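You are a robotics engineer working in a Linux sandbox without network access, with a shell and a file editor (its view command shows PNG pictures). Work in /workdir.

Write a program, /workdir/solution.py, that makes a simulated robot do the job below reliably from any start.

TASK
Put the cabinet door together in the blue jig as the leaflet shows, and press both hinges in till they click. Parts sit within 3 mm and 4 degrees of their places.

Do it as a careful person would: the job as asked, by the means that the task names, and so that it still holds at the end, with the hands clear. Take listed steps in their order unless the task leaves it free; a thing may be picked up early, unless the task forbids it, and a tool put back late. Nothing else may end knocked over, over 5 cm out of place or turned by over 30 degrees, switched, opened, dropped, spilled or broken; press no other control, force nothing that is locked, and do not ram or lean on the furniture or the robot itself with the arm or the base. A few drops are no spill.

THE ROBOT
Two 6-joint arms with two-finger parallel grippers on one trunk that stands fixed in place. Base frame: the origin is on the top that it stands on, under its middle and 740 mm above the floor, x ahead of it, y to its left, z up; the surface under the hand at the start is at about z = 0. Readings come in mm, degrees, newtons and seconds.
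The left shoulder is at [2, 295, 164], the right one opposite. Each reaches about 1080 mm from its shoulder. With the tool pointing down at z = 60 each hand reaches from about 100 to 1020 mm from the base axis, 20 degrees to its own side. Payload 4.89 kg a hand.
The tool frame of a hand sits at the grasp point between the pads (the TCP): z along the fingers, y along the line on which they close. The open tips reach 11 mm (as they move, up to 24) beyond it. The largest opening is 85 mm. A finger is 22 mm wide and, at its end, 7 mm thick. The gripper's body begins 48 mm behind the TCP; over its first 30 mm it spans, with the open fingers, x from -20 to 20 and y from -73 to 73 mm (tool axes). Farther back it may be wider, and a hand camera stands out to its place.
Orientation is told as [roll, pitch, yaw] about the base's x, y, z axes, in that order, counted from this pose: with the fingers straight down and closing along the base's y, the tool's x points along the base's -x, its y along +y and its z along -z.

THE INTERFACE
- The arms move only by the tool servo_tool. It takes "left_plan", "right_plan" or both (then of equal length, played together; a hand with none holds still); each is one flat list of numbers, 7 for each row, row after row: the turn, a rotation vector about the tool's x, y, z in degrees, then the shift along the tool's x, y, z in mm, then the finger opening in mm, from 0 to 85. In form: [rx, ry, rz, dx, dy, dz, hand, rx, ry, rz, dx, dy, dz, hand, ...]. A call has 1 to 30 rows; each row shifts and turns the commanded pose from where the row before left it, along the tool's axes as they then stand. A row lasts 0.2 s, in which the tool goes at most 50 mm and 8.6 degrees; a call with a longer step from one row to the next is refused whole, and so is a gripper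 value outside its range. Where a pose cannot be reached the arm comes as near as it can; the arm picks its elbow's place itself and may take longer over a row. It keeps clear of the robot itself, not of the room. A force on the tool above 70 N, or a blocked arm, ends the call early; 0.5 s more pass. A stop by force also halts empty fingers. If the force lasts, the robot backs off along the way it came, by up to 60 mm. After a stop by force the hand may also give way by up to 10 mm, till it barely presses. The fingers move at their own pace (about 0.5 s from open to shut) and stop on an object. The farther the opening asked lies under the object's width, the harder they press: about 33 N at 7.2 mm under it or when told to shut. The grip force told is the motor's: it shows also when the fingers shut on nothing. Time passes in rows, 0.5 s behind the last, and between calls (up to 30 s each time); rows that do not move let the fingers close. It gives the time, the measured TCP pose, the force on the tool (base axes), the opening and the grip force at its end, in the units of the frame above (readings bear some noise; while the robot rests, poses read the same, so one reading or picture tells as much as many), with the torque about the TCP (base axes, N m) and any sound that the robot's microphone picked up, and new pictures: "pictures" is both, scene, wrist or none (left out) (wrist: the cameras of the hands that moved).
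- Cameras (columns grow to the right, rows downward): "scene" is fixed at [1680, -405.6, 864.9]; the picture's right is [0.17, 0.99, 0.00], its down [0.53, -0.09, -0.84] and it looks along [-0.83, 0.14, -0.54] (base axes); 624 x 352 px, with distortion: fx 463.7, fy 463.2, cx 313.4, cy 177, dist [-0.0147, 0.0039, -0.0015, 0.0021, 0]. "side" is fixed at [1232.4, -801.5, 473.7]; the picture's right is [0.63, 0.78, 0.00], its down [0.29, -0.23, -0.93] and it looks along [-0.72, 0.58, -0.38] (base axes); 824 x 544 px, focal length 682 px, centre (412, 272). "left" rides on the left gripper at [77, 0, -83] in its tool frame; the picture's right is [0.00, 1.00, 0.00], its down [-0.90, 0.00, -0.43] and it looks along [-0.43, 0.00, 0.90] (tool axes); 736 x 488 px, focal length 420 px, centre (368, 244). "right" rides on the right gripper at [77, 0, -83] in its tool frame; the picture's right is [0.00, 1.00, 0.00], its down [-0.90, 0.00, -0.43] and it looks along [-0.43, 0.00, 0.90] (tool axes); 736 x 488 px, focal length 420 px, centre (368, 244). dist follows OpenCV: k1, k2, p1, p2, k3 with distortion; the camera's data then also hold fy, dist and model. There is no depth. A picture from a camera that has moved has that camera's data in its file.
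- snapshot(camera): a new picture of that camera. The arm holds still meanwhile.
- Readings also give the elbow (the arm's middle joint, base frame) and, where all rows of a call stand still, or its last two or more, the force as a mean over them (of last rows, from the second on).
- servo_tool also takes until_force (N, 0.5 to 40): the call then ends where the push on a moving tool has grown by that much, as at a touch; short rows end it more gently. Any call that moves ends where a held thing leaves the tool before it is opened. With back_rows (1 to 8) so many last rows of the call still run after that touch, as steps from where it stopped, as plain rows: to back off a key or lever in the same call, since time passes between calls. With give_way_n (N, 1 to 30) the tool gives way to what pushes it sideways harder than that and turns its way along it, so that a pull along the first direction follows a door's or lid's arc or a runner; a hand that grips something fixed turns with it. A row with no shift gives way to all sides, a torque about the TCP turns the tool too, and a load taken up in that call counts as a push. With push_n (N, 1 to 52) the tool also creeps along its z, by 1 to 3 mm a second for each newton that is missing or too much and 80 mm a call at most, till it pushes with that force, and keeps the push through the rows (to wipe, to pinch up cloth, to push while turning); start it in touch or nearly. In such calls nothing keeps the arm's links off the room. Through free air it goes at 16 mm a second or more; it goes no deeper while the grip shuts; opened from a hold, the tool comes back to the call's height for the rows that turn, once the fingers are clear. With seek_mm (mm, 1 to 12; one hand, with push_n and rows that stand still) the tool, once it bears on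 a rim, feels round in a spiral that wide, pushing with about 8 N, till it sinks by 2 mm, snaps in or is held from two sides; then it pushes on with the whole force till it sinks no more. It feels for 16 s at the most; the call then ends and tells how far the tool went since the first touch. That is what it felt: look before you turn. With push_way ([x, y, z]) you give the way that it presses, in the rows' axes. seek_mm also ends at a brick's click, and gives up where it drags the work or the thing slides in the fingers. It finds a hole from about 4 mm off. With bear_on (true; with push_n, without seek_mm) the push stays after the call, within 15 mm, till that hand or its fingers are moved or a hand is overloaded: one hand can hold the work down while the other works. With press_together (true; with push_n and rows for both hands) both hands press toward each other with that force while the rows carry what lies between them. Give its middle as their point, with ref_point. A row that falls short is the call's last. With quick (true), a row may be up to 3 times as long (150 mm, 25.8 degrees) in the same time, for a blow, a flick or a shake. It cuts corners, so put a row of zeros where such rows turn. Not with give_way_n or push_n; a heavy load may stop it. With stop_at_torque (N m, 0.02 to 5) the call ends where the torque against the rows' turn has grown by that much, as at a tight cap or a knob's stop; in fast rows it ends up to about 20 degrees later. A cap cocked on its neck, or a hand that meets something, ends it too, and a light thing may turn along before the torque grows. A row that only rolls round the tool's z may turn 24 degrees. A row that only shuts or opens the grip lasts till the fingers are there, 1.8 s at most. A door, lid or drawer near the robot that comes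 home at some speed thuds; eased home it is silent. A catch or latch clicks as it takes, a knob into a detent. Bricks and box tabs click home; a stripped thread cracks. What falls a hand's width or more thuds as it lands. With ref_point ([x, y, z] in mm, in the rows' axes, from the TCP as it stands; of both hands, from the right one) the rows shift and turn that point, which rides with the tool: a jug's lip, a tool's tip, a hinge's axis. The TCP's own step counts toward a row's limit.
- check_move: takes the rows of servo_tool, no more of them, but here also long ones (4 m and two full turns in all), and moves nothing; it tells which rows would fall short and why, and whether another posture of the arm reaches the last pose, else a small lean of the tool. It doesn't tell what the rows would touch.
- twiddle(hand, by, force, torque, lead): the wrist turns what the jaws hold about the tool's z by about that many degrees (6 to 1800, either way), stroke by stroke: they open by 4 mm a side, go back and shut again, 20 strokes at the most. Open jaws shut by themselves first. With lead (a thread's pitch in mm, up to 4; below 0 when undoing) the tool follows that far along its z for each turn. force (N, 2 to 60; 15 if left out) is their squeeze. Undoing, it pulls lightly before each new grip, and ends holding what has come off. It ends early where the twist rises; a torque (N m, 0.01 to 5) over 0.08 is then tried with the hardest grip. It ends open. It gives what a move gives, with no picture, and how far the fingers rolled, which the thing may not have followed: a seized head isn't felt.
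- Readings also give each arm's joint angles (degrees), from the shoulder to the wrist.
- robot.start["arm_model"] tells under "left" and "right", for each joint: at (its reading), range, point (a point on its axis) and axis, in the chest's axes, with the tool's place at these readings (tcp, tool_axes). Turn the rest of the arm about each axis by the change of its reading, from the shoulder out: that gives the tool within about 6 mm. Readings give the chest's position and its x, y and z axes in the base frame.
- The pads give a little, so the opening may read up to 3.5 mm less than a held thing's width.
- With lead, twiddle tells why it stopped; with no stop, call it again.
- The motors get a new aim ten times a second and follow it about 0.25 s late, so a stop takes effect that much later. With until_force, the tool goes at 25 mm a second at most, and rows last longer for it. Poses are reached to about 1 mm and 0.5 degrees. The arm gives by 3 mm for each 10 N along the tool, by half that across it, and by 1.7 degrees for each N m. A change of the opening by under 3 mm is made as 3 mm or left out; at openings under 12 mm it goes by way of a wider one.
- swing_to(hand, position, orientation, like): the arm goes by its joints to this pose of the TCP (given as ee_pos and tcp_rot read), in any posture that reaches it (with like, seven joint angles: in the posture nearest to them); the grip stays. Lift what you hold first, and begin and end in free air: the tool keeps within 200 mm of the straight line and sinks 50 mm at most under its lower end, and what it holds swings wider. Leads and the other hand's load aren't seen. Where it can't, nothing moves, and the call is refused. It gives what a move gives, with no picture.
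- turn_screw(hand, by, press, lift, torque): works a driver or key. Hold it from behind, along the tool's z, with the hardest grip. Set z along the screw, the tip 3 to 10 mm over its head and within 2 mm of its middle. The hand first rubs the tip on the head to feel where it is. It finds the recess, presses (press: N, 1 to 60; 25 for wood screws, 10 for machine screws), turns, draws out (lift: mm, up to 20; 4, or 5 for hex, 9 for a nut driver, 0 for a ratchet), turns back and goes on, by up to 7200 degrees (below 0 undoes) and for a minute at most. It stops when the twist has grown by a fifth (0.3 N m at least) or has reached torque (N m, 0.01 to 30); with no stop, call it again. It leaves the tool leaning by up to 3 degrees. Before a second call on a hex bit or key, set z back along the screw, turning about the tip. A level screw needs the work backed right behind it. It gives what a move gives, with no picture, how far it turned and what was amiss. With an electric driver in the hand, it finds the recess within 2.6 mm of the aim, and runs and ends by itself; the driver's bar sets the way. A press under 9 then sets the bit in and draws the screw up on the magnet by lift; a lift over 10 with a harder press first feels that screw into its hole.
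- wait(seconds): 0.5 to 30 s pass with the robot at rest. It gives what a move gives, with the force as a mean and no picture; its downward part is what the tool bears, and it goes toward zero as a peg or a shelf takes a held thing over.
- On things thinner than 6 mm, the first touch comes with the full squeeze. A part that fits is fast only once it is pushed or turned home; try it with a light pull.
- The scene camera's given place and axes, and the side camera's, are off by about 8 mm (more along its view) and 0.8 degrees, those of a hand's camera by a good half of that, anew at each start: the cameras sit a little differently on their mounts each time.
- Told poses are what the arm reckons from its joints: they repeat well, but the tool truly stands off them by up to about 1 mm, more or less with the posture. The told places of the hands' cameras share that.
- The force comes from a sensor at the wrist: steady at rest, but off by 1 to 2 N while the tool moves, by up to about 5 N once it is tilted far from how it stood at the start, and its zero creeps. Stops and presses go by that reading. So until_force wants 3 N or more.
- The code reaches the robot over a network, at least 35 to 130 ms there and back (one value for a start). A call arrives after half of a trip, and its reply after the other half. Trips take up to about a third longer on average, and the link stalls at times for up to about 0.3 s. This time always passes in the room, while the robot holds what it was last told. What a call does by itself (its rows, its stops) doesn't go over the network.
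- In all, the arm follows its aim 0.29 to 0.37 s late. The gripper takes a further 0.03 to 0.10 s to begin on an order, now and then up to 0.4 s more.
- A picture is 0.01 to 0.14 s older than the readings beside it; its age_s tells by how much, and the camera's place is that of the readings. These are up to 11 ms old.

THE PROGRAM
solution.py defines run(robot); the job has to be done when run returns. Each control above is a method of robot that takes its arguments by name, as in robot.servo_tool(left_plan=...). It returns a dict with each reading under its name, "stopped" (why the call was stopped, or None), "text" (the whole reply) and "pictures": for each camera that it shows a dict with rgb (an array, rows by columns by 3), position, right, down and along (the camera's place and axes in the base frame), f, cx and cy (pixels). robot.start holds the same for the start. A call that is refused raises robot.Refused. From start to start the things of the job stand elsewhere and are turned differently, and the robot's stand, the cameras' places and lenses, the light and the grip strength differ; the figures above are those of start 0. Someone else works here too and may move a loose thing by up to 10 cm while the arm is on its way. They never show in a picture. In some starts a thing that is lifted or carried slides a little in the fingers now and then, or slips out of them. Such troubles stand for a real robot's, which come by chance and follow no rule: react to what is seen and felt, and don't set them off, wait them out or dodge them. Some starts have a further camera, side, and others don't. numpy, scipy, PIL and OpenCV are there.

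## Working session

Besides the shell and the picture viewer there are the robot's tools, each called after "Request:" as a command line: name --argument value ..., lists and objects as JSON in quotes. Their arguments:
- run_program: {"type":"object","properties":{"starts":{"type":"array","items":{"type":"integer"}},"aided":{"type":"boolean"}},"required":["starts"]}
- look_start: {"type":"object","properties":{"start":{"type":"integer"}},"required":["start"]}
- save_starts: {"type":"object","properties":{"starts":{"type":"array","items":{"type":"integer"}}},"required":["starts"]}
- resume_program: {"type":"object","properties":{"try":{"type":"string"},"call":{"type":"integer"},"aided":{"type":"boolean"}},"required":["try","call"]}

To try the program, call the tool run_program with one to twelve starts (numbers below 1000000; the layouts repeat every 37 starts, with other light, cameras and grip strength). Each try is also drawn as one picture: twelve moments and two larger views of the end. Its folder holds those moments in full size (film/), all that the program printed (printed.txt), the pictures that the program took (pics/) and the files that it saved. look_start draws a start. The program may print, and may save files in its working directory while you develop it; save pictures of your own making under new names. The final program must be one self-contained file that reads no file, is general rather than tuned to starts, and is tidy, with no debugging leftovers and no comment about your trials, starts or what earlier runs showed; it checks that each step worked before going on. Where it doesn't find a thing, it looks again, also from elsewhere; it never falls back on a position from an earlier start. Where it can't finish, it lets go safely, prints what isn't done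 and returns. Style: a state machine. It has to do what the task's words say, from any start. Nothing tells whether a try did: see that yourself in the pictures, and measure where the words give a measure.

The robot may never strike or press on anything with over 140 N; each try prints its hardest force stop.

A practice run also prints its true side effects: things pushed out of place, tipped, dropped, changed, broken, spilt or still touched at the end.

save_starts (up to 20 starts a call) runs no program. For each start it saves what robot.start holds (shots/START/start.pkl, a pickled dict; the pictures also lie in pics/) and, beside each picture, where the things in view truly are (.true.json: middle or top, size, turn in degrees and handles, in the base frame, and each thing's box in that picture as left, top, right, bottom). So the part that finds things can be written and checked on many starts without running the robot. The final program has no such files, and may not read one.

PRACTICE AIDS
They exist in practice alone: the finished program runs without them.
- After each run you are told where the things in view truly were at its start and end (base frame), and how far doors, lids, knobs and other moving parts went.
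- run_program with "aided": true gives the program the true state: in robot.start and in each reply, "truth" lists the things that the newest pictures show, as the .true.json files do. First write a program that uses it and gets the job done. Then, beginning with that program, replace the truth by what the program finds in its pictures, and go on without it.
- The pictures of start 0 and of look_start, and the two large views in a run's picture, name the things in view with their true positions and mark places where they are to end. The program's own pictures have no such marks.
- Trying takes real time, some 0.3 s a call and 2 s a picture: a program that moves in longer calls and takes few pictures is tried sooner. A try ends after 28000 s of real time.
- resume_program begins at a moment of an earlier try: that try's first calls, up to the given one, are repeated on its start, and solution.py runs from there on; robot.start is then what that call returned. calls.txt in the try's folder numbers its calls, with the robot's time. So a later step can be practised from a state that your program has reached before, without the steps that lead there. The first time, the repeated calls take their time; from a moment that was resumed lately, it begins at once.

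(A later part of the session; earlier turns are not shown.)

```bash
cd /workdir; cat src/p1_geom.py src/p2_shapes.py
```

```text
"""Assembles the cabinet door in the blue jig and presses both hinges in.

Lengths are in mm, angles in degrees, forces in N; a pose is a 4x4 matrix.
The kit's frame lies under the middle of the green board: x along the jig,
y toward the jig's back, z up.  One hand works while the other one watches.
"""
import contextlib
import copy
import itertools

import cv2
import numpy as np
from scipy.spatial import ConvexHull, cKDTree
from scipy.spatial.distance import cdist
from scipy.spatial.transform import Rotation

RNG = np.random.default_rng(1)
X, Y, Z = np.eye(3)


# ---------------------------------------------------------------- geometry

def unit(v):
    v = np.asarray(v, float)
    return v / np.maximum(np.linalg.norm(v, axis=-1, keepdims=True), 1e-12)


def pose(R=np.eye(3), p=(0, 0, 0)):
    """A pose, or a stack of them, from rotations and places."""
    R, p = np.asarray(R, float), np.asarray(p, float)
    T = np.zeros(np.broadcast_shapes(R.shape[:-2], p.shape[:-1]) + (4, 4))
    T[..., :3, :3], T[..., :3, 3], T[..., 3, 3] = R, p, 1
    return T


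def shift(*p):
    return pose(p=p[0] if len(p) == 1 else p)


def turn(axis, angle):
    vector = np.multiply.outer(np.asarray(angle, float), unit(axis))
    return pose(Rotation.from_rotvec(vector, degrees=True).as_matrix())


def axes(z, x, p=(0, 0, 0)):
    """The pose with this z axis whose x axis comes nearest to x."""
    z = unit(z)
    y = unit(np.cross(z, x))
    return pose(np.stack([np.cross(y, z), y, z], -1), p)


def inv(T):
    return np.linalg.inv(T)


def moved(T, points):
    return points @ np.swapaxes(T[..., :3, :3], -1, -2) + T[..., None, :3, 3]


def from_step(step):
    """The pose of a step: a shift and a rotation vector."""
    step = np.asarray(step, float)
    return pose(Rotation.from_rotvec(step[..., 3:], degrees=True).as_matrix(), step[..., :3])


def to_step(T):
    return np.concatenate([T[..., :3, 3], Rotation.from_matrix(T[..., :3, :3]).as_rotvec(degrees=True)], -1)


def gap(A, B):
    """The distance and the angle between two poses."""
    step = to_step(inv(A) @ B)
    return np.linalg.norm(step[..., :3], axis=-1), np.linalg.norm(step[..., 3:], axis=-1)


def between(A, B, shares):
    return A @ from_step(np.multiply.outer(shares, to_step(inv(A) @ B)))


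def box(x, y, z):
    return np.array(list(itertools.product(x, y, z)), float)


def prism(axis, span, outline):
    return np.array([np.insert(np.array(p, float), axis, s) for s in span for p in outline])


def ring(x, y, radius, count=24):
    a = (np.arange(count) + 0.5) * 2 * np.pi / count
    return np.c_[x + radius * np.cos(a), y + radius * np.sin(a)]


def spaced(a, b, step):
    """Points along the line from a to b."""
    n = max(1, int(round(np.linalg.norm(np.subtract(b, a)) / step)))
    return a + np.outer((np.arange(n) + 0.5) / n, np.subtract(b, a))


def thinned(points, spacing):
    """Those of the points that keep this far from the ones kept before them."""
    kept = []
    while len(points):
        kept.append(points[0])
        points = points[np.linalg.norm(points - points[0], axis=1) > spacing]
    return np.array(kept)


class Solids:
    """A union of convex solids, each given by the planes of its faces."""

    def __init__(self, faces):
        self.faces = list(faces)
        self.planes = np.vstack(self.faces)
        self.first = np.cumsum([0] + [len(f) for f in self.faces[:-1]])

    @classmethod
    def around(cls, clouds):
        return cls(np.unique(ConvexHull(c).equations.round(5), axis=0) for c in clouds)

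    def at(self, T):
        back = inv(T)
        return Solids(f @ back for f in self.faces)

    def __add__(self, other):
        return Solids(self.faces + other.faces)

    def near(self, points, reach):
        """Only the solids that come within reach of the points."""
        close = [f for f in self.faces if (points @ f[:, :3].T + f[:, 3]).max(1).min() < reach]
        return Solids(close or self.faces[:1])

    def distance(self, points):
        """How far the points lie outside (at least), or inside if negative."""
        flat = points.reshape(-1, 3).astype(np.float32).T
        least = np.full(flat.shape[1], np.inf, np.float32)
        for f in self.faces:
            f = f.astype(np.float32)
            np.minimum(least, (f[:, :3] @ flat + f[:, 3:]).max(0), out=least)
        return least.reshape(points.shape[:-1])

    def hit(self, origin, rays, grown=0.0):
        """Per ray: the share of its length at which it enters a solid, and which solid."""
        rays = rays.astype(np.float32).T
        nearest = np.full(rays.shape[1], np.inf, np.float32)
        which = np.full(rays.shape[1], -1)
        for i, f in enumerate(self.faces):
            slope = f[:, :3].astype(np.float32) @ rays
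            slope[slope == 0] = 1e-9
            t = (grown - f[:, :3] @ origin - f[:, 3]).astype(np.float32)[:, None] / slope
            enter = np.where(slope < 0, t, 0).max(0)
            met = (enter < np.where(slope > 0, t, np.inf).min(0)) & (enter < nearest)
            nearest[met], which[met] = enter[met], i
        return nearest, which


class Shape:
    """A thing's solids, with points on its edges and on its faces, and feelers for what it would touch.

    marks are outlines that show on a face: (corner points, the face's normal).
    """

    def __init__(self, clouds, step, marks=()):
        self.solids = Solids.around(clouds)
        self.corners = np.vstack(clouds)
        rows = []
        for cloud in clouds:
            hull = ConvexHull(cloud)
            normals = hull.equations[:, :3]
            for i, k in itertools.product(range(len(normals)), range(3)):
                j = hull.neighbors[i, k]
                if j > i and normals[i] @ normals[j] < 0.95:
                    a, b = cloud[np.delete(hull.simplices[i], k)]
                    rows += [(p, unit(b - a), normals[i], normals[j]) for p in spaced(a, b, step)]
        rows = np.array(rows)
        a = np.arange(24)[:, None] * np.pi / 12 + 0.1
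        across = np.cross(rows[:, 1], rows[:, 2])
        around = rows[:, None, 0] + 0.1 * (rows[:, None, 2] * np.cos(a) + across[:, None] * np.sin(a))
        filled = (self.solids.distance(around) < 0).mean(1)
        rows = list(rows[(abs(filled - 0.5) > 0.02) & (filled < 0.9)])
        for outline, normal in marks:
            for a, b in zip(outline, np.roll(outline, 1, 0)):
                rows += [(p, unit(b - a), normal, normal) for p in spaced(a, b, step)]
        rows = np.array(rows, float)
        self.edges, self.tangents, self.sides = rows[:, 0], rows[:, 1], rows[:, 2:]
        self.skin, self.normals = self._cover(clouds)
        self.feelers = np.vstack([thinned(self.corners[ConvexHull(self.corners).vertices], 5),
                                  thinned(np.vstack([self.edges, self.skin]), 14)])
        self.middle = (self.corners.min(0) + self.corners.max(0)) / 2
        self.outline = RNG.permutation(len(rows))
        self.step, self.weights = step, np.ones(len(rows))

    def _cover(self, clouds, count=600):
        hulls = [ConvexHull(c) for c in clouds]
        triangles = np.vstack([h.points[h.simplices] for h in hulls])
        normals = np.vstack([h.equations[:, :3] for h in hulls])
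        area = np.linalg.norm(np.cross(*(triangles[:, 1:] - triangles[:, :1]).swapaxes(0, 1)), axis=1)
        pick = RNG.choice(len(area), count, p=area / area.sum())
        points = np.einsum('nk,nkj->nj', RNG.dirichlet([1, 1, 1], count), triangles[pick])
        outer = self.solids.distance(points + 0.3 * normals[pick]) > 0
        return points[outer], normals[pick][outer]


# ---------------------------------------------------------------- the kit

SIDES = (-1, 1)
DOOR_Y = 40.0            # the door's middle plane in the jig
BOARD_Z = 12.0
SLOT_Z = 24.0            # the floor of the jig's slot
BORE_X, BORE_Z = 85.0, 6.0
PANEL_CLIPS = shift(295, DOOR_Y, 73.5)


def kit_solids():
    """The board, the jig, and the dark holders on the board: hinge holder, rail rack, panel clips."""
    y = DOOR_Y
    board = [box((-410, 410), (-160, 160), (0, 12))]
    jig = [np.vstack([box((-175, 175), (8, 133), (12, 22.5)), box((-173.5, 173.5), (9.5, 131.5), (SLOT_Z,))])]
    holders = [box((195, 365), (-140, -84.5), (12, 26)), box((195, 365), (-52.5, -44.5), (12, 28))]
    for s in SIDES:
        jig += [prism(0, (-168.5, 168.5), [(y + s * 9.9, SLOT_Z), (y + s * 22, SLOT_Z), (y + s * 22, 52.3),
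                                           (y + s * 12.9, 52.3), (y + s * 9.9, 46)]),
                prism(1, (y - 22, y + 9.9), [(s * 150.5, SLOT_Z), (s * 168.5, SLOT_Z), (s * 168.5, 124.2),
                                             (s * 154.5, 124.2), (s * 150.5, 116)]),
                prism(0, (s * 141, s * 168.5), [(y + 9.9, SLOT_Z), (110, SLOT_Z), (64, 226.4),
                                                (y + 13.9, 226.4), (y + 9.9, 218)])]
        holders += [box((-365, -195), (-90 + s * 4.5, -90 + s * 25), (12, 26.3))]
        holders += [box((x - 9, x + 9), (y + s * 3.5, y + s * 17.5), (12, 34)) for x in (225, 365)]
    return board, jig, holders


def stile_shape(groove, bored):
    """x runs along it, y through it; the groove lies toward z times groove."""
    clouds = [box((-150, 150), (-9.5, 9.5), (-28.5 * groove, 19 * groove))]
    clouds += [box((-150, 150), (s * 3.4, s * 9.5), (19 * groove, 28.5 * groove)) for s in SIDES]
    marks = []
    for s in SIDES if bored else ():
        holes = [ring(s * BORE_X, BORE_Z, 17.5)] + [ring(s * BORE_X + d, BORE_Z - 9.5, 4, 8) for d in (-22.5, 22.5)]
        marks += [(prism(1, (-9.5,), hole), -Y) for hole in holes]
    shape = Shape(clouds, 4, marks)
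    shape.weights[(shape.sides[:, 0] == shape.sides[:, 1]).all(1)] = 3
    return shape


def rail_shape():
    """z runs along it, y through it; the groove lies toward -x."""
    clouds = [box((-19, 28.5), (-9.5, 9.5), (-53, 53))]
    for s in SIDES:
        clouds += [box((-28.5, -19), (s * 3.4, s * 9.5), (-53, 53)),
                   box((-19, 28.4), (-3, 3), (s * 53, s * 61.6))]
    shape = Shape(clouds, 2.5)
    # The tenons' ends tell on which side the groove lies.
    shape.weights[(abs(shape.edges[:, 2]) > 53.5) & (abs(shape.edges[:, 0]) > 18.5)] = 5
    return shape


def hinge_shape():
    """The origin is the cup's middle under the flange; x runs along the arm, z out of the door."""
    clouds = [prism(2, (-11.5, 0), ring(0, 0, 17, 20)),
              prism(2, (0, 1.2), ring(0, 0, 18.3, 24)),
              box((-17.8, -1.4), (-31, 31), (0, 1.2)),
              box((-0.3, 13), (-5, 5), (1.2, 11.3)),
              np.vstack([box((12.6, 63.6), (-7.9, 7.9), (2.5, 14.5)), box((13.8, 62.6), (-6.2, 6.2), (17,))])]
    clouds += [prism(2, (-11, 0), ring(-9.5, s * 22.5, 3.7, 8)) for s in SIDES]
    patch = prism(2, (1.2,), [(-10, -10), (-10, 10), (14, 10), (14, -10)])
    return Shape(clouds, 2, [(patch, Z)])


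KIT = Shape(sum(kit_solids(), []), 7)
KIT_COLOURS = np.repeat(np.arange(3), [len(group) for group in kit_solids()])
SHAPES = {'plain stile': stile_shape(1, False), 'bored stile': stile_shape(-1, True), 'rail': rail_shape(),
          'panel': Shape([box((-101.5, 101.5), (-2.8, 2.8), (-61.5, 61.5))], 4), 'hinge': hinge_shape()}
TABLE = Solids([np.array([[0, 0, 1.0, 0], [0, -1, 0, -215]])])
LEAFLET_SPACE = Solids.around([prism(0, (-590, 0), [(155, 0), (335, 268), (640, 268), (640, 0)])])
```

```bash
cd /workdir; cat src/p3_robot.py
```

```text
# ---------------------------------------------------------------- the robot's build

HANDS = ('left', 'right')
DOWN = np.diag([-1.0, 1, -1, 1])
MIRROR = np.diag([1.0, -1, 1, 1])
CAMERA = axes((-0.4288, 0, 0.9034), Y, (77, 0, -83))
UPPER_ARM, FOREARM, SIDESTEP, WRIST, TOOL = 425.0, 392.0, 134.0, 100.0, 242.0
# Joint ranges, narrowed to one posture that stays off the singular ones.
JOINT_LOW = np.array([-120, -60, 6, -64, 12, -173.0])
JOINT_HIGH = np.array([120, 108, 160, 254, 168, 173.0])
JOINT_SPARE = np.array([4, 4, 8, 4, 4, 5.0])    # what a pose to work in keeps from their ends
PARKED = {'left': shift(400, 440, 400) @ DOWN, 'right': shift(400, -440, 400) @ DOWN}
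TRUNK = np.array([(0, 0, z, 75.0) for z in range(0, 900, 60)])


def tip_reach(opening):
    """How far the finger tips stand beyond the TCP."""
    return np.sqrt(57.15 ** 2 - (opening / 2 - 5.2) ** 2) - 32.7


def gripper_clouds(opening):
    y, z = opening / 2, tip_reach(opening)
    clouds = [prism(0, (-19, 19), [(-20, -48), (20, -48), (44, -82), (38, -102), (-38, -102), (-44, -82)])]
    for s in SIDES:
        clouds += [box((-11, 11), (s * y, s * (y + 7.3)), (z - 37.5, z)),
                   box((-8, 8), (s * (y + 7), s * (y + 13.5)), (z - 38, z - 6)),
                   prism(0, (-19, 19), [(s * (y + 1), z - 38), (s * (y + 14), z - 38), (s * (y + 32), z - 45),
                                        (s * (65 + opening / 10), -72), (s * 40, -88), (s * 7, -80)])]
    return clouds


def gripper_balls(opening):
    """Balls (place, radius) that fill the gripper and its camera, in the tool's frame."""
    y, z = opening / 2, tip_reach(opening)
    balls = [(0, 0, -h, 42) for h in (120, 150, 180)] + [(84, 0, -99, 24), (55, 0, -114, 13), (-41, 0, -101, 28)]
    for s in SIDES:
        balls += [(x, s * (y + 3.6), z - h, 3.7) for x in (-7.5, 0, 7.5) for h in (3.3, 9, 16, 24, 33)]
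        balls += [(x, s * (y + 9.5), z - h, 4.3) for x in (-4, 4) for h in (10, 17, 24, 31)]
        inner = np.linspace((y + 7.5, z - 44), (13, -72), 4)
        outer = np.linspace((y + 23, z - 51), (57 + opening / 10, -70), 4)
        balls += [(x, s * a, b, 8.5) for x in (-11, 11) for a, b in np.vstack([inner, outer])]
        balls += [(0, s * 8, -66, 19), (0, s * 30, -84, 21)]
    return np.array(balls, float)


class Linkage:
    """The kinematics of one arm; the left one is the right one's mirror image."""

    def __init__(self, hand, start):
        self.flip = MIRROR if hand == 'left' else np.eye(4)
        foot = np.add(start['chest position'], start['arm_model'][hand]['point'][0])
        self.base = self.flip[:3, :3] @ foot

    def _frames(self, q):
        q = np.atleast_2d(q)
        turret = shift(self.base) @ turn(Z, q[:, 0])
        upper = turret @ turn(Y, q[:, 1])
        fore = upper @ shift(0, 0, UPPER_ARM) @ turn(Y, q[:, 2])
        wrist = fore @ shift(0, SIDESTEP, FOREARM) @ turn(Y, -q[:, 3])
        tool = wrist @ shift(WRIST, 0, 0) @ turn(X, 90 - q[:, 4]) @ turn(Z, -q[:, 5]) @ DOWN @ shift(0, 0, TOOL)
        return turret, upper, fore, wrist, tool

    def tool(self, q):
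        return self.flip @ self._frames(q)[-1] @ self.flip

    def balls(self, q):
        """Balls that fill the links: foot 4, upper arm 10, forearm 12, wrist 8."""
        links = ([(0, 0, -110, 70), (0, 0, -50, 66), (0, 0, 15, 66), (0, 70, 0, 64)],
                 [(0, 138, h, 50) for h in range(70, 360, 56)]
                 + [(0, 150, 0, 70), (0, 150, UPPER_ARM, 70), (0, 80, UPPER_ARM, 62), (0, 20, UPPER_ARM, 62)],
                 [(0, 7, h, 44) for h in range(55, 360, 38)] + [(0, y, FOREARM, 46) for y in (-22, 15, 55, 95)],
                 [(x, 0, 0, 46) for x in (-25, 10, 45, 75)],
                 [(0, 0, -h, 45) for h in (210, 240, 260, 275)])
        rows = []
        for T, link in zip(self._frames(q), map(np.array, links)):
            places = moved(self.flip @ T, link[:, :3])
            rows.append(np.concatenate([places, np.broadcast_to(link[:, 3:], places.shape[:2] + (1,))], -1))
        return np.concatenate(rows, 1)

    def joints(self, T, spare=0):
        """Joint angles for tool poses; a row of NaN where there are none."""
        T = (self.flip @ T @ self.flip).reshape(-1, 4, 4)
        w = T[:, :3, 3] - TOOL * T[:, :3, 2] - self.base
        with np.errstate(invalid='ignore'):
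            reach = np.hypot(w[:, 0], w[:, 1])
            q0 = np.arctan2(w[:, 1], w[:, 0]) - np.arcsin(SIDESTEP / reach)
            M = turn(Z, -np.degrees(np.nan_to_num(q0))) @ T @ DOWN
            pitch = np.arctan2(M[:, 0, 2], M[:, 2, 2])
            x = np.sqrt(reach ** 2 - SIDESTEP ** 2) - WRIST * np.cos(pitch)
            z = w[:, 2] + WRIST * np.sin(pitch)
            q2 = np.arccos((x * x + z * z - UPPER_ARM ** 2 - FOREARM ** 2) / (2 * UPPER_ARM * FOREARM))
            q1 = np.arctan2(x, z) - np.arctan2(FOREARM * np.sin(q2), UPPER_ARM + FOREARM * np.cos(q2))
            q = np.degrees(np.c_[q0, q1, q2, q1 + q2 - pitch, np.arccos(np.clip(-M[:, 1, 2], -1, 1)),
                                 -np.arctan2(M[:, 1, 0], M[:, 1, 1])])
        q[:, 3] = (q[:, 3] + 90) % 360 - 90
        q[~((q >= JOINT_LOW + spare) & (q <= JOINT_HIGH - spare)).all(1)] = np.nan
        return q


def ball_gap(a, b):
    """The least gap between two sets of balls, for each row of the first."""
    apart = np.linalg.norm(a[..., :, None, :3] - b[..., None, :, :3], axis=-1)
    return (apart - a[..., :, None, 3] - b[..., None, :, 3]).min((-1, -2))


class Space:
    """The room that one arm has among the things and beside the other arm."""

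    LINK_MARGIN = 6.0

    def __init__(self, linkage, solids, neighbour, opening, load=None, kit=None):
        self.linkage, self.solids, self.kit = linkage, solids, kit
        self.neighbour = np.vstack([neighbour, TRUNK])
        self.hand = gripper_balls(opening)
        self.load = np.zeros((0, 4)) if load is None else np.c_[load, np.zeros(len(load))]

    def clearance(self, q):
        """The least gap to anything for each row of joint angles; -99 for a row of NaN."""
        q = np.atleast_2d(q)
        gaps = np.full(len(q), -99.0)
        valid = ~np.isnan(q).any(1)
        if not valid.any():
            return gaps
        links, T = self.linkage.balls(q[valid]), self.linkage.tool(q[valid])
        ridden = np.vstack([self.hand, self.load])
        hand = np.concatenate([moved(T, ridden[:, :3]), np.tile(ridden[:, 3:], (len(T), 1, 1))], -1)
        free = np.concatenate([links[:, 4:] + [0, 0, 0, self.LINK_MARGIN], hand], 1)
        things = (self.solids.distance(free[..., :3]) - free[..., 3]).min(1)
        coarse = np.concatenate([links[:, 4:], hand[:, :6], hand[:, 6::4]], 1)
        apart = np.array([(cdist(balls[:, :3], self.neighbour[:, :3]) - self.neighbour[:, 3]).min(1)
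                          for balls in coarse.swapaxes(0, 1)]).T
        robot = np.min([(apart - coarse[..., 3]).min(1), ball_gap(coarse[:, 18:], links[:, :14]),
                        ball_gap(coarse[:, 30:], links[:, 14:23])], 0)
        gaps[valid] = np.minimum(things, np.where(robot > 22, np.inf, robot - 22))
        if len(self.load) and self.kit is not None:
            middle = moved(inv(self.kit) @ T, self.load[:, :3].mean(0)[None])[:, 0]
            gaps[np.flatnonzero(valid)[middle[:, 1] < -215]] = -99
        return gaps

    def line(self, A, B):
        """Joint angles along the tool's straight way from A to B, or None."""
        distance, angle = gap(A, B)
        q = self.linkage.joints(between(A, B, np.linspace(0, 1, 2 + int(max(distance / 6, angle / 2)))))
        return None if np.isnan(q).any() or abs(np.diff(q, axis=0)).max() > 20 else q

    @staticmethod
    def sweep(a, b):
        return np.linspace(a, b, 2 + int(np.max(abs(b - a) / [0.7, 0.7, 0.8, 2, 2, 4])))

    def is_free(self, path, margin):
        return (path is not None and self.clearance(path[::8]).min() >= margin
                and self.clearance(path).min() >= margin)

    def crossings(self, A, B):
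        """Ways from A to B: straight, straight with the wrist unwinding, and by the joints."""
        yield self.line(A, B)
        a, b = self.linkage.joints(np.stack([A, B]))
        if not np.isnan(a + b).any():
            sweep = self.sweep(a, b)
            T = self.linkage.tool(sweep)
            T[:, :3, 3] = np.linspace(A[:3, 3], B[:3, 3], len(T))
            q = self.linkage.joints(T)
            if not np.isnan(q).any() and abs(np.diff(q, axis=0)).max() < 20:
                yield q
            yield sweep

    def route(self, A, B, margin=12.0):
        """A free way between two tool poses, as low as it can be, or None."""
        ends = self.linkage.joints(np.stack([A, B]), -JOINT_SPARE / 2).clip(JOINT_LOW + 0.1, JOINT_HIGH - 0.1)
        if np.isnan(ends).any():
            return None
        A, B = self.linkage.tool(ends)
        tight = np.minimum(self.clearance(ends) - 1, margin)
        low, high = sorted([A[2, 3], B[2, 3]])
        for level in [0] + [z for z in np.arange(low + 30, 460, 35) if z > high - 200]:
            over_a, over_b = (shift(0, 0, max(level - T[2, 3], 0)) @ T for T in (A, B))
            up, down = self.line(A, over_a), self.line(over_b, B)
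            if self.is_free(up, tight[0]) and self.is_free(down, tight[1]):
                need = min(margin, *(self.clearance(np.stack([up[-1], down[0]])) - 1)) if level == 0 else margin
                for across in self.crossings(over_a, over_b):
                    if self.is_free(across, need):
                        return np.vstack([up, across, down])
        return self.wander(*ends, tight.min())

    def wander(self, a, b, margin):
        """A free way by the joints over one or two random stops, or None."""
        middle = (a + b) / 2 - [0, 12, 5, 0, 0, 0]
        stops = np.clip(middle + RNG.normal(size=(150, 6)) * [22, 18, 22, 35, 25, 50], JOINT_LOW, JOINT_HIGH)
        stops = stops[self.clearance(stops) > margin + 10]
        stops = stops[np.argsort((abs(stops - a) + abs(stops - b)).sum(1))][:40]
        from_a, to_b = [], []
        for q in stops:
            if self.is_free(self.sweep(a, q), margin):
                from_a.append(q)
            if self.is_free(self.sweep(q, b), margin):
                to_b.append(q)
        pairs = sorted(itertools.product(from_a, to_b), key=lambda pair: abs(pair[0] - pair[1]).sum())
        for p, q in pairs[:30]:
            if self.is_free(self.sweep(p, q), margin):
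                return np.vstack([self.sweep(a, p), self.sweep(p, q), self.sweep(q, b)])
        return None
```

```bash
cd /workdir; cat src/p5_arm.py
```

```text
# ---------------------------------------------------------------- moving

STIFFNESS = 6.6         # N for each mm that the tool gives sideways
SENSOR = 0.135          # m from the wrist's force sensor to the TCP


class Trouble(Exception):
    """A step did not work."""


class Arm:
    """One arm with its gripper and camera."""

    def __init__(self, cell, hand):
        self.cell, self.hand = cell, hand
        self.linkage = Linkage(hand, cell.robot.start)
        self.aim = self.tool            # the commanded pose
        self.asked = 85.0               # the commanded opening
        self.held = self.grasp = self.width = None      # the part, its pose in the tool's frame, the opening
        self.stopped, self.claims, self.rest = None, (), np.zeros((2, 3))

    def reading(self, name):
        return np.array(self.cell.readings[f'{self.hand}_{name}'], float)

    @property
    def tool(self):
        turned = Rotation.from_euler('xyz', self.reading('tcp_rot'), degrees=True)
        return pose(turned.as_matrix(), self.reading('ee_pos')) @ DOWN

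    @property
    def opening(self):
        return float(np.clip(self.reading('opening'), 0, 85))

    @property
    def felt(self):
        """The force and the torque on the tool beyond those at the last taring."""
        return np.array([self.reading('ft_force'), self.reading('ft_torque')]) - self.rest

    @property
    def joints(self):
        return np.delete(self.reading('joint angles'), 2)

    @property
    def is_parked(self):
        return gap(self.tool, PARKED[self.hand])[0] < 10

    @property
    def mate(self):
        return self.cell.arms[HANDS[self.hand == 'left']]

    def balls(self, T=None):
        """Balls that fill the arm as it stands, or with its tool at this pose."""
        q, T = (self.joints, self.tool) if T is None else (self.linkage.joints(T), T)
        hand = gripper_balls(self.opening)
        links = np.zeros((0, 4)) if np.isnan(q).any() else self.linkage.balls(q)[0]
        return np.vstack([links, np.c_[moved(T, hand[:, :3]), hand[:, 3]]])

    @contextlib.contextmanager
    def supposed(self, *tools):
        """Lets the other arm plan as if this one stood at these tool poses."""
        before, self.claims = self.claims, tools
        try:
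            yield
        finally:
            self.claims = before

    def alone(self):
        """Lets this arm plan as if the other one were parked."""
        return self.mate.supposed(PARKED[self.mate.hand])

    def play(self, poses, **options):
        """One call that leads the commanded pose through these poses, a row for each."""
        chain = np.concatenate([self.aim[None], poses])
        steps = to_step(inv(chain[:-1]) @ chain[1:])
        rows = np.c_[steps[:, 3:], steps[:, :3], np.full(len(steps), self.asked)]
        reply = self.cell.call('servo_tool', **{f'{self.hand}_plan': rows.ravel().tolist()}, **options)
        self.stopped = reply['stopped'] or next((key for key in reply if 'out of reach' in key), None)
        self.aim = self.tool if self.stopped else poses[-1]
        if self.stopped and "row's line" in self.stopped:
            line = np.concatenate([between(a, b, np.linspace(0, 1, 21)) for a, b in zip(chain, chain[1:])])
            self.aim = line[np.add(*gap(line, self.tool)).argmin()]
        if self.held:
            self.held.pose = self.tool @ self.grasp
            if self.opening < self.width - 4:
                lost, self.held = self.held, None
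                raise Trouble(f'the {lost.kind} slipped in the {self.hand} hand')
        return not self.stopped

    def follow(self, way, pace, turn_pace, **options):
        """Goes through closely spaced poses, easing in and out; the paces are per row."""
        way = np.concatenate([self.aim[None], way])
        distance, angle = gap(way[:-1], way[1:])
        done = np.r_[0, np.cumsum(np.maximum(distance / pace, angle / turn_pace) + 1e-6)]
        legs = int(np.ceil(done[-1] / 25))
        length = done[-1] / legs
        count = int(np.ceil(length)) + (4 if pace > 5 else 0)
        speeds = np.minimum(np.minimum(np.arange(1, count + 1), np.arange(count, 0, -1)), 4 if pace > 5 else 1)
        for leg in range(legs):
            marks = np.interp((leg + np.cumsum(speeds) / speeds.sum()) * length, done, np.arange(len(way)))
            before = np.minimum(marks.astype(int), len(way) - 2)
            poses = np.stack([between(way[i], way[i + 1], m - i) for i, m in zip(before, marks)])
            if not self.play(poses, **options):
                return False
        return True

    def slide(self, T, pace=10.0, **options):
        """Goes straight to a pose; tells whether it got there unstopped."""
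        return self.follow(between(self.aim, T, np.linspace(0, 1, 9)[1:]), pace, min(pace / 2, 6), **options)

    def feel(self, T, force=6.0, pace=2.0):
        """Goes slowly to a pose, stopping at a touch; tells whether it got there."""
        return self.slide(T, pace, until_force=force)

    def nudge(self, change):
        """Moves the commanded pose a short way, by a change in the base frame."""
        T = change @ self.aim
        rows = 1 + int(gap(self.aim, T)[0] / 3)
        self.play(between(self.aim, T, np.arange(1, rows + 1) / rows))

    def tare(self):
        self.play(np.stack([self.aim] * 4))
        self.rest = self.rest + self.felt

    def steer(self, T, point, axis):
        """Brings a point of the tool's frame to where a pose puts it, above all along one axis.

        The arm moves in small jumps, so this takes some tries.  It doesn't fight a touch.
        """
        tries = []
        for _ in range(6):
            off = moved(self.tool, point[None])[0] - moved(T, point[None])[0] - self.felt[0] / STIFFNESS
            tilt = gap(self.tool, T)[1] / 0.45
            tries.append((max(abs(off @ axis) / 0.3, np.linalg.norm(off) / 1.1, tilt), self.aim))
            if tries[-1][0] < 1:
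                return
            self.nudge(T @ inv(self.tool) if tilt > 1 and len(tries) < 3 else shift(-off))
        self.nudge(min(tries, key=lambda one: one[0])[1] @ inv(self.aim))

    def settle(self, T, within=0.9):
        """In free air: takes up what the measured pose is off by."""
        for _ in range(2):
            distance, angle = gap(self.tool, T)
            if distance < within and angle < 0.35:
                return
            self.aim = self.tool
            self.slide(T)

    def grip(self, opening):
        self.asked = float(np.clip(opening, 0, 85))
        self.play(np.stack([self.aim] * 4))

    def let_go(self):
        self.held = None
        self.grip(self.opening + 14)
        self.withdraw()

    def withdraw(self):
        self.feel(self.aim @ shift(0, 0, -BACKING[-1]), 10, 5)

    def travel(self, T, way=None):
        """Goes to a pose by a free way."""
        if way is None:
            way = self.cell.space(self).route(self.tool, T)
        if way is None:
            raise Trouble(f'no free way for the {self.hand} arm')
        poses = self.linkage.tool(way)
        poses[:, :3, 3] += T[:3, 3] - poses[-1, :3, 3]
        if not self.follow(poses[1:], *((28, 6) if self.held else (42, 7.5))):
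            raise Trouble(f'the {self.hand} arm did not get through: {self.stopped}')
        self.settle(T, 1.5)


class Cell:
    """The robot and what it knows of the things around it."""

    def __init__(self, robot):
        self.robot, self.readings = robot, robot.start
        self.arms = {hand: Arm(self, hand) for hand in HANDS}
        self.mounts = {hand: np.eye(4) for hand in HANDS}
        self.kit = Thing('kit')
        self.parts = []
        self.unknown = None             # the space of things that are not found yet
        self.clicks = 0

    def call(self, control, **arguments):
        try:
            self.readings = getattr(self.robot, control)(**arguments)
        except self.robot.Refused as refusal:
            raise Trouble(f'{control} was refused: {refusal}')
        self.clicks += any(sound in str(self.readings.get('heard')) for sound in ('snap', 'click'))
        return self.readings

    def things(self, without=()):
        return [self.kit] + [p for p in self.parts if p.pose is not None and p not in without]

    def space(self, arm, opening=None, without=(), load=None):
        """The room for an arm, with what it holds or with the given points as its load."""
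        fixed = (TABLE + LEAFLET_SPACE).at(self.kit.pose)
        if self.unknown:
            fixed = fixed + self.unknown
        if load is None and arm.held:
            load = moved(arm.grasp, arm.held.shape.feelers)
        solids = solids_of(self.things((arm.held, *without)), fixed)
        neighbour = np.vstack([arm.mate.balls(T) for T in arm.mate.claims or [None]])
        return Space(arm.linkage, solids, neighbour, arm.opening if opening is None else opening, load, self.kit.pose)

    def blockers(self, camera):
        """The camera's own fingers, in its frame, and balls for the rest of the robot."""
        balls = np.vstack([arm.balls() for arm in self.arms.values() if arm.hand != camera])
        if camera not in HANDS:
            return None, balls
        arm = self.arms[camera]
        fingers = Solids.around(gripper_clouds(arm.opening)).at(inv(CAMERA @ self.mounts[camera]))
        return fingers, np.vstack([balls, arm.balls()[:26]])

    def view(self, camera, picture=None):
        picture = picture or self.robot.snapshot(camera=camera)['pictures'][camera]
        return View(picture, camera, self.mounts.get(camera, np.eye(4)), *self.blockers(camera))

    def first_view(self, arm, tools):
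        """A picture from the first of these tool poses that the arm gets to; None if there is none."""
        space = self.space(arm)
        for T in tools[:6]:
            way = space.route(arm.tool, T)
            if way is not None:
                arm.travel(T, way)
                return self.view(arm.hand)
        return None

    def look_from(self, arm, eye, target, down):
        """A picture from the free pose nearest to the wished one (kit frame)."""
        spread = np.linspace(0, 1, 400)[:, None]
        eyes = np.add(eye, RNG.normal(size=(400, 3)) * spread * 70)
        downs = down + RNG.normal(size=(400, 3)) * spread * 0.5
        along = unit(target - eyes)
        tools = self.kit.pose @ axes(along, np.cross(downs, along), eyes) @ inv(CAMERA)
        return self.first_view(arm, tools[self.space(arm).clearance(arm.linkage.joints(tools, JOINT_SPARE)) > 20])

    def look_at(self, arm, thing, count, focus=None, steepest=0.6, earlier=()):
        """Pictures of a thing, each from where it adds most to what the ones before tell about its pose."""
        views = []
        for _ in range(count):
            view = self.first_view(arm, self.viewpoints(arm, thing, [*earlier, *views], focus, steepest))
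            views += [view] if view else []
        return views

    def viewpoints(self, arm, thing, earlier, focus, steepest):
        points = thing.shape.corners if focus is None else focus
        target = moved(thing.pose, points).mean(0)
        away = unit(RNG.normal(size=(5000, 3)))
        away = away[away[:, 2] > steepest]
        eyes = target + away * (205 + RNG.exponential(60, (len(away), 1)))
        cameras = axes(-away, RNG.normal(size=away.shape), eyes) @ turn(X, -9)
        tools = cameras @ inv(CAMERA)
        q = arm.linkage.joints(tools, JOINT_SPARE)
        effort = abs(q - arm.joints) @ [1, 1, 1, 0.5, 0.5, 0.4]
        some = np.argsort(effort)[:500]
        some = some[self.space(arm).clearance(q[some]) > 22]
        some = RNG.permutation(some[:200])[:90]

        solids, like = solids_of(self.things()), self.robot.start['pictures'][arm.hand]
        known = np.diag(FREE ** -2) + sum(view.knowledge(thing, solids) for view in earlier)
        levers = np.concatenate([np.broadcast_to(np.eye(3), (len(points), 3, 3)),
                                 np.radians(np.cross(points[:, None], np.eye(3)))], 2).reshape(-1, 6)
        fingers, balls = self.blockers(arm.hand)
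        costs = []
        for i in some:
            sight = Sight(cameras[i], (like['f'], like['cx'], like['cy']), like['rgb'].shape[1::-1], fingers, balls[:-26])
            doubt = np.linalg.inv(known + sight.knowledge(thing, solids))
            costs.append(np.log(((levers @ doubt) * levers).sum()) + effort[i] / 400)
        return tools[some[np.argsort(costs)]]

    def park(self, arm):
        """Takes an arm out of the other one's way."""
        if not arm.is_parked:
            arm.travel(PARKED[arm.hand])
```

```bash
cd /workdir; sed -n 1,330p src/p7_job.py
```

```text
# ---------------------------------------------------------------- the job

class Place:
    """Where a part belongs (kit frame), and how it gets there.

    It goes by two gates (offsets), and from the second one along its way, this much aside,
    through the mouths: each lies so far from home, and is narrow along an axis.
    """

    def __init__(self, kind, T, gates, mouths, way=-Z, aside=(0, 0, 0)):
        self.kind, self.pose, self.gates, self.mouths, self.way = kind, T, np.array(gates, float), mouths, way
        self.hover = aside + way * (self.gates[-1] @ way)
        self.short = 1.5 * (kind == 'hinge')        # a hinge stands proud till it is pressed
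        self.part, self.clicked = None, False


ALIKE = {kind: [np.eye(4)] + [turn(axis, 180) for axis in turns] for kind, turns in     # turns that change nothing
         {'plain stile': [Z], 'bored stile': [], 'rail': [X], 'panel': [X, Y, Z], 'hinge': []}.items()}
SETTLED = np.array([1.0] * 3 + [0.6] * 3)
SLANT = 1.5         # the panel goes into the rails' grooves slanted, one corner after the other
# Views: the hand, its eye, what it looks at, and the picture's downward direction (kit frame).
OVERVIEW = [('left', (450, -30, 400), (370, -30, 0), X), ('left', (190, -230, 400), (200, -70, 30), -Y),
            ('left', (340, -130, 430), (340, -100, 0), -Y), ('left', (330, 60, 400), (320, 30, 0), -Y),
            ('right', (-40, -70, 470), (-40, -70, 0), -Y), ('right', (-270, -90, 420), (-320, -110, 0), -Y),
            ('right', (-330, -90, 400), (-370, -50, 0), -X), ('right', (60, -40, 470), (30, -20, 0), X - Y)]
DOOR_VIEWS = [('left', (170, -180, 330), (10, 40, 160), -Z), ('right', (-120, -150, 400), (-10, 40, 170), -Z)]


class Job:
    """The state machine: each state does one thing and names the next one."""

    def __init__(self, robot):
        self.cell = Cell(robot)
        self.cell.parts = [Thing(kind) for kind in ('panel', 'plain stile', 'plain stile', 'rail', 'rail', 'hinge', 'hinge')]
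        self.worker = self.cell.arms['right']
        self.lower = Place('plain stile', shift(0, DOOR_Y, 52.5), [(0, -24, 128), (0, -3, 106)],
                           [(99, X), (27, Y)], aside=(0, -0.8, 0))
        self.rails = [Place('rail', shift(s * 121.5, DOOR_Y, 134) @ turn(Z, 90 - 90 * s),
                            [(-s * 30, -10, 40), (-s * 1.5, -1.5, 13)], [(8.6, Y)], aside=(s * 0.4, 0, 0)) for s in SIDES]
        self.panel = Place('panel', shift(0, DOOR_Y, 133), [(0, -22, 150), (0, 0, 130.5)],
                           [(126.8, X), (121.4, X), (118.2, Y), (112.8, Y), (9.5, Y)])
        self.upper = Place('bored stile', shift(0, DOOR_Y, 215.5), [(0, -26, 36), (0, -1.5, 13)], [(8.6, Y)])
        self.hinges = [Place('hinge', axes(-Y, Z, (s * BORE_X, DOOR_Y - 9.5, 215.5 + BORE_Z)),
                             [(0, -45, 0), (0, -15.5, 0)], [(11.5, X)], Y) for s in SIDES]
        self.leaflet = [[self.lower], self.rails, [self.panel], [self.upper], self.hinges]
        # To be taken anew, a rail can stand midway in the stile's groove, and the panel in its clips.
        self.clips = Place('panel', PANEL_CLIPS, [(0, 0, 50), (0, 0, 27)], [(22, Y)])
        self.stands = [self.clips] + [Place('rail', shift(0, DOOR_Y, 134) @ turn(Z, yaw), [(0, -10, 40), (0, 0, 13)],
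                                            [(8.6, Y)]) for yaw in (0, 180)]
        self.part = self.target = self.place = None     # the part at hand, its place, and where it goes now
        self.grip = self.then = self.origin = None      # how it is held, the state after its carrying, where it lay
        self.alike, self.trail = np.eye(4), []          # which way round it goes in, and the tool poses on its way
        self.setbacks, self.in_doubt = 0, True

    def run(self):
        state, troubles = self.survey, 0
        for _ in range(400):
            note('STATE', state.__name__, self.cell.readings['time_s'], CALLS[0]), dump(self, state.__name__)  #D
            try:
                state = state()
            except Trouble as trouble:
                print(f'{state.__name__}: {trouble}')
                state, troubles = self.recover, troubles + 1
            if state is None or troubles > MOST_TROUBLES:
                break
        self.finish()

    def again(self, state, reason):
        """Names a state to go back to, but only a few times in a row."""
        self.setbacks += 1
        note('again', reason)  #D
        if self.setbacks > 4:
            raise Trouble(reason)
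        return state

    # ---- what is known

    @property
    def watcher(self):
        return self.worker.mate

    @property
    def places(self):
        return sum(self.leaflet, [])

    @property
    def fitted(self):
        return [place.part for place in self.places if place.part]

    def loose(self, kind=None):
        return [p for p in self.cell.parts if p not in self.fitted and kind in (None, p.kind)]

    def goal(self, place):
        """The pose for a place, taking in how the parts stand that it joins."""
        kit = self.cell.kit.pose
        if place in self.hinges and self.upper.part:
            return self.upper.part.pose @ inv(self.upper.pose) @ place.pose
        if place.kind == 'rail' and self.lower.part:
            stile = inv(kit) @ self.lower.part.pose
            aside = stile[1, 3] + stile[1, 0] / stile[0, 0] * place.pose[0, 3] - DOOR_Y
            return kit @ shift(0, aside, 0) @ place.pose
        if place in (self.panel, self.upper) and all(rail.part for rail in self.rails):
            left, right = (moved(inv(kit) @ rail.part.pose, np.array([[-19, 0, 57.0]]))[0] for rail in self.rails)
            middle, yaw = (left + right) / 2, np.degrees(np.arctan2(*(right - left)[1::-1]))
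            return kit @ shift(middle[0] * (place is self.panel), middle[1], place.pose[2, 3]) @ turn(Z, yaw)
        return kit @ place.pose

    def goals(self, place):
        gates = place.gates @ self.cell.kit.pose[:3, :3].T
        return [(self.goal(place) @ alike, gates) for alike in ALIKE[place.kind]]

    def nearest_alike(self, part, place):
        return min(ALIKE[part.kind], key=lambda alike: gap(self.goal(place) @ alike, part.pose)[1])

    def sits(self, part, place):
        """Whether the part is in this place, with a margin to what the task allows."""
        T = self.goal(place) if place in self.hinges else self.cell.kit.pose @ place.pose
        distance, angle = gap(T @ self.nearest_alike(part, place), part.pose)
        return distance < 2.3 + 2 * place.short and angle < 3 + 2 * place.short

    @property
    def home(self):
        """The held part's pose where it is going."""
        return self.goal(self.place) @ self.alike

    @property
    def front(self):
        """The held part's corners that go in first, in its own frame."""
        corners = self.part.shape.corners
        depth = moved(inv(self.cell.kit.pose) @ self.home, corners) @ self.place.way
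        return corners[depth > depth.max() - 3]

    @property
    def offset(self):
        """How far the held part's front is from home (kit frame)."""
        return (moved(self.part.pose, self.front) - moved(self.home, self.front)).mean(0) @ self.cell.kit.pose[:3, :3]

    def tool_at(self, offset, slant=0):
        """The tool's pose that puts the held part at this offset from home, slanted about its front."""
        pivot = pose(self.cell.kit.pose[:3, :3], moved(self.home, self.front).mean(0))
        return pivot @ shift(offset) @ turn(Y, slant) @ inv(pivot) @ self.home @ inv(self.worker.grasp)

    def off(self):  #D
        step = to_step(inv(self.home) @ self.part.pose)[3:]  #D
        return np.r_[self.offset, step @ (inv(self.cell.kit.pose) @ self.home)[:3, :3].T]  #D
  #D
    def lying_in(self, poses, shape, depth, but):
        """A loose part that a shape at one of these poses would enter by more than this depth."""
        points = moved(np.array(poses), shape.skin)
        return next((p for p in self.loose() if p is not but and p.solids.distance(points).min() < -depth), None)

    def lying_on(self, part):
        return self.lying_in([shift(0, 0, h) @ part.pose for h in (8, 16, 28)], part.shape, 3, part)

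    # ---- looking

    def look_round(self, wishes):
        views = []
        for hand, *where in wishes:
            self.cell.park(self.cell.arms[hand].mate)
            views.append(self.cell.look_from(self.cell.arms[hand], *map(np.array, where)))
        return [view for view in views if view]

    def is_there(self, part, views):
        """Whether new pictures show the part where it is thought to be, or can't show it."""
        cell, seen = self.cell, Thing(part.kind, part.pose, 2.5 * SETTLED)
        others = cell.things([part])
        align(views, [seen], [10, 8, 6, 4, 3, 3], hiding=others, wobble=len(views) == 1)
        clues = [Clues(view, cell.kit, others[1:], part.middle) for view in views]
        credible = is_credible(seen, clues, others, 3)
        part.support = seen.support
        note('there', part.kind, seen.support, seen.seen, seen.cover, to_step(inv(part.pose) @ seen.pose))  #D
        if not credible: shot(cell, views[:3], 'there', seen)  #D
        return credible or seen.seen < 60

    def fit_door(self, views, held=()):
        """Fits the jig and the parts in it to new pictures."""
        cell = self.cell
        for part in self.fitted:
            part.slack = SETTLED * ([0.05, 1, 1, 1, 1, 1] if part is self.lower.part else 1)
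        things = [cell.kit, *self.fitted, *held]
        align(views, things, [5, 4, 4, 3, 3, 2, 2], hiding=cell.things(things)[1:], wobble=True)

    def review_door(self, views):
        """Strikes off the parts that have left their places, from the top down to the first that bears."""
        self.fit_door(views)
        for step in self.leaflet[::-1]:
            for place in step:
                if place.part and not (self.sits(place.part, place) and self.is_there(place.part, views)):
                    place.part, place.clicked = None, False
            if any(place.part for place in step):
                return

    def find_parts(self, views):
        """Finds the loose parts, first where they were and then anywhere; gives those that aren't found."""
        cell = self.cell
        for finder in (refit, search):
            for part in self.loose():
                if (part.pose is None) == (finder is search):
                    found = finder(part if finder is refit else part.kind, views, cell.kit, cell.things([part])[1:])
                    part.pose = found.pose if found else None
        missing = [f'a {part.kind}' for part in cell.parts if part.pose is None]
        if not missing and len(self.loose('plain stile')) == 2 and not self.find_bores(views):
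            return ['the bores']
        return missing

    def find_bores(self, views):
        cell, guesses = self.cell, []
        for stile, axis in itertools.product(self.loose('plain stile'), (X, Y)):
            plain = judged('plain stile', stile.pose, views, cell.things([stile]))
            bored = judged('bored stile', stile.pose @ turn(axis, 180), views, cell.things([stile]))
            guesses.append((bored.evidence - plain.evidence, stile, bored))
        note('bores', np.array([g[0] for g in guesses]))  #D
        gain, stile, bored = max(guesses, key=lambda guess: guess[0])
        if gain > 15:
            cell.parts[cell.parts.index(stile)] = bored
        return gain > 15

    def measure(self, count, focus=None, ahead=()):
        """Measures the held part against the jig and the parts in it, from the hand and from aside.

        ahead are the tool poses that the watching arm has to leave free.
        """
        cell, arm, part = self.cell, self.worker, self.part
        part.slack = np.array([6, 6, 6, 2, 2, 2.0])
        part.slack[self.grip.axis::3] = 1.5, 5
        others, expected = cell.things([part]), Thing(part.kind, part.pose)
        own, views = cell.view(arm.hand), [] if self.watcher.is_parked else [cell.view(self.watcher.hand)]

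        def borne_out(T):
            part.pose = T
            self.fit_door([own, *views], [part])
            return judged(part.kind, part.pose, views, others)

        for count in (count, 1, 2):
            with arm.supposed(arm.tool, *ahead):
                views += cell.look_at(self.watcher, part, count, focus, 0.1, views)
            best = borne_out(part.pose)
            if best.support < 0.8:
                note('weak', best.support)  #D
                rivals = [Thing(part.kind, T, part.slack)
                          for T in slid_poses(expected, arm.tool, [own, *views], cell.kit, others[1:])]
                for rival in rivals:
                    align([own, *views], [rival], [5, 4, 3, 3, 2, 2], hiding=others)
                rival = max((judged(part.kind, r.pose, views, others) for r in rivals), key=lambda r: r.support)
                if rival.support > best.support + 0.06:
                    best = borne_out(rival.pose)
            note('measured', to_step(inv(expected.pose) @ part.pose), 'sup', best.support, int(best.seen), 'kit', cell.kit.support, np.array([p.support for p in self.fitted]))  #D
            shot(cell, [own, *views], 'measure', part)  #D
            if best.support > 0.62 and best.seen > 30:
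                arm.grasp = inv(arm.tool) @ part.pose
                return
        raise Trouble(f'the {part.kind} is not made out in the hand')

    # ---- leading a held part

    def lead(self, stop, wary=False):
        """Leads the held part along its way till it bears this far from home, or is a little past that.

        It yields to what guides it; where it lands on a rim, it backs off and tries beside.
        A wary lead stops at the lightest touch.  Tells whether the part got there.
        """
        arm, place, R = self.worker, self.place, self.cell.kit.pose[:3, :3]
        depths = np.array([depth for depth, _ in place.mouths])
        searches = [self.hops(axis) for _, axis in place.mouths]
        way, left, aside, jams = R @ place.way, -self.offset @ place.way, np.zeros(3), 0
        for _ in range(150):
            free = min(left - depth - 4 for depth in (*depths, stop) if left > depth - 8)
            if free > 5:
                arm.feel(shift(way * min(free, 25) + aside) @ arm.aim)
            else:
                arm.nudge(shift(way * (1 if wary or left < stop + 2 else 1.5) + aside))
            force, torque = arm.felt
            left, push = -self.offset @ place.way, -force @ way
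            note('lead', self.off(), force @ R, torque @ R, (torque + SENSOR * np.cross(arm.tool[:3, 2], force)) @ R[:, 1])  #D
            if left < stop - 1.5 or (left < stop + 2 and push > 2.5):
                return True
            if wary:
                blocked = push > 2.5 or abs((torque + SENSOR * np.cross(arm.tool[:3, 2], force)) @ R[:, 1]) > 0.12
            else:
                blocked = push > 6 or (abs(torque @ arm.tool[:3, 1]) > 0.27 and place is not self.lower)
                aside = force + way * push
                aside = np.clip((aside - np.clip(aside, -0.8, 0.8)) / 5, -0.6, 0.6)
            if blocked or arm.stopped:
                arm.nudge(shift(aside - 2.5 * way))
                nearest = abs(depths - left).argmin()
                on_rim = abs(depths[nearest] - left) < 3.5
                jams += not on_rim
                if jams > 3 or (on_rim and not next(searches[nearest], False)):
                    return False
        return False

    def hops(self, axis):
        """Shifts the held part to ever new places along an axis, as long as nothing is in the way."""
        arm, direction = self.worker, self.cell.kit.pose[:3, :3] @ axis
        tried = [self.offset @ axis]
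        for hop in np.diff([0, 0.5, -0.5, 1, -1, 1.5, -1.5, 2, -2, 2.5, -2.5]):
            arm.nudge(shift(direction * hop))
            if abs(arm.felt[0] @ direction) > 6:
                return
            if abs(np.subtract(tried, self.offset @ axis)).min() > 0.4:
                tried.append(self.offset @ axis)
                note('hop', axis, np.array(tried))  #D
                yield True

    def retrace(self):
        """Takes the held part back the way it came, or leaves it where it sticks."""
        while self.trail:
            if not self.worker.feel(self.trail.pop(), 15, 4):
                self.trail = []
                self.worker.let_go()
                raise Trouble(f'the {self.part.kind} sticks')

    def swap(self):
        """Lets the hands change roles over a part that is being handed over."""
        self.worker, self.grip = self.watcher, self.grip.onward.but(onward=self.grip)

    # ---- states

    def survey(self):
        """Finds the kit, fits the cameras' seats to it, and finds all parts."""
        cell, kit = self.cell, self.cell.kit
        is_first = not self.part
        if kit.pose is None:
            pictures = cell.robot.start['pictures']
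            kit.pose = spot_kit([cell.view(camera, pictures[camera]) for camera in pictures if camera != 'side'])
        cell.unknown = Solids.around([box((-520, 520), (-220, 170), (0, 150)),
                                      box((-200, 200), (0, 140), (0, 250 if is_first else 300))]).at(kit.pose)
```

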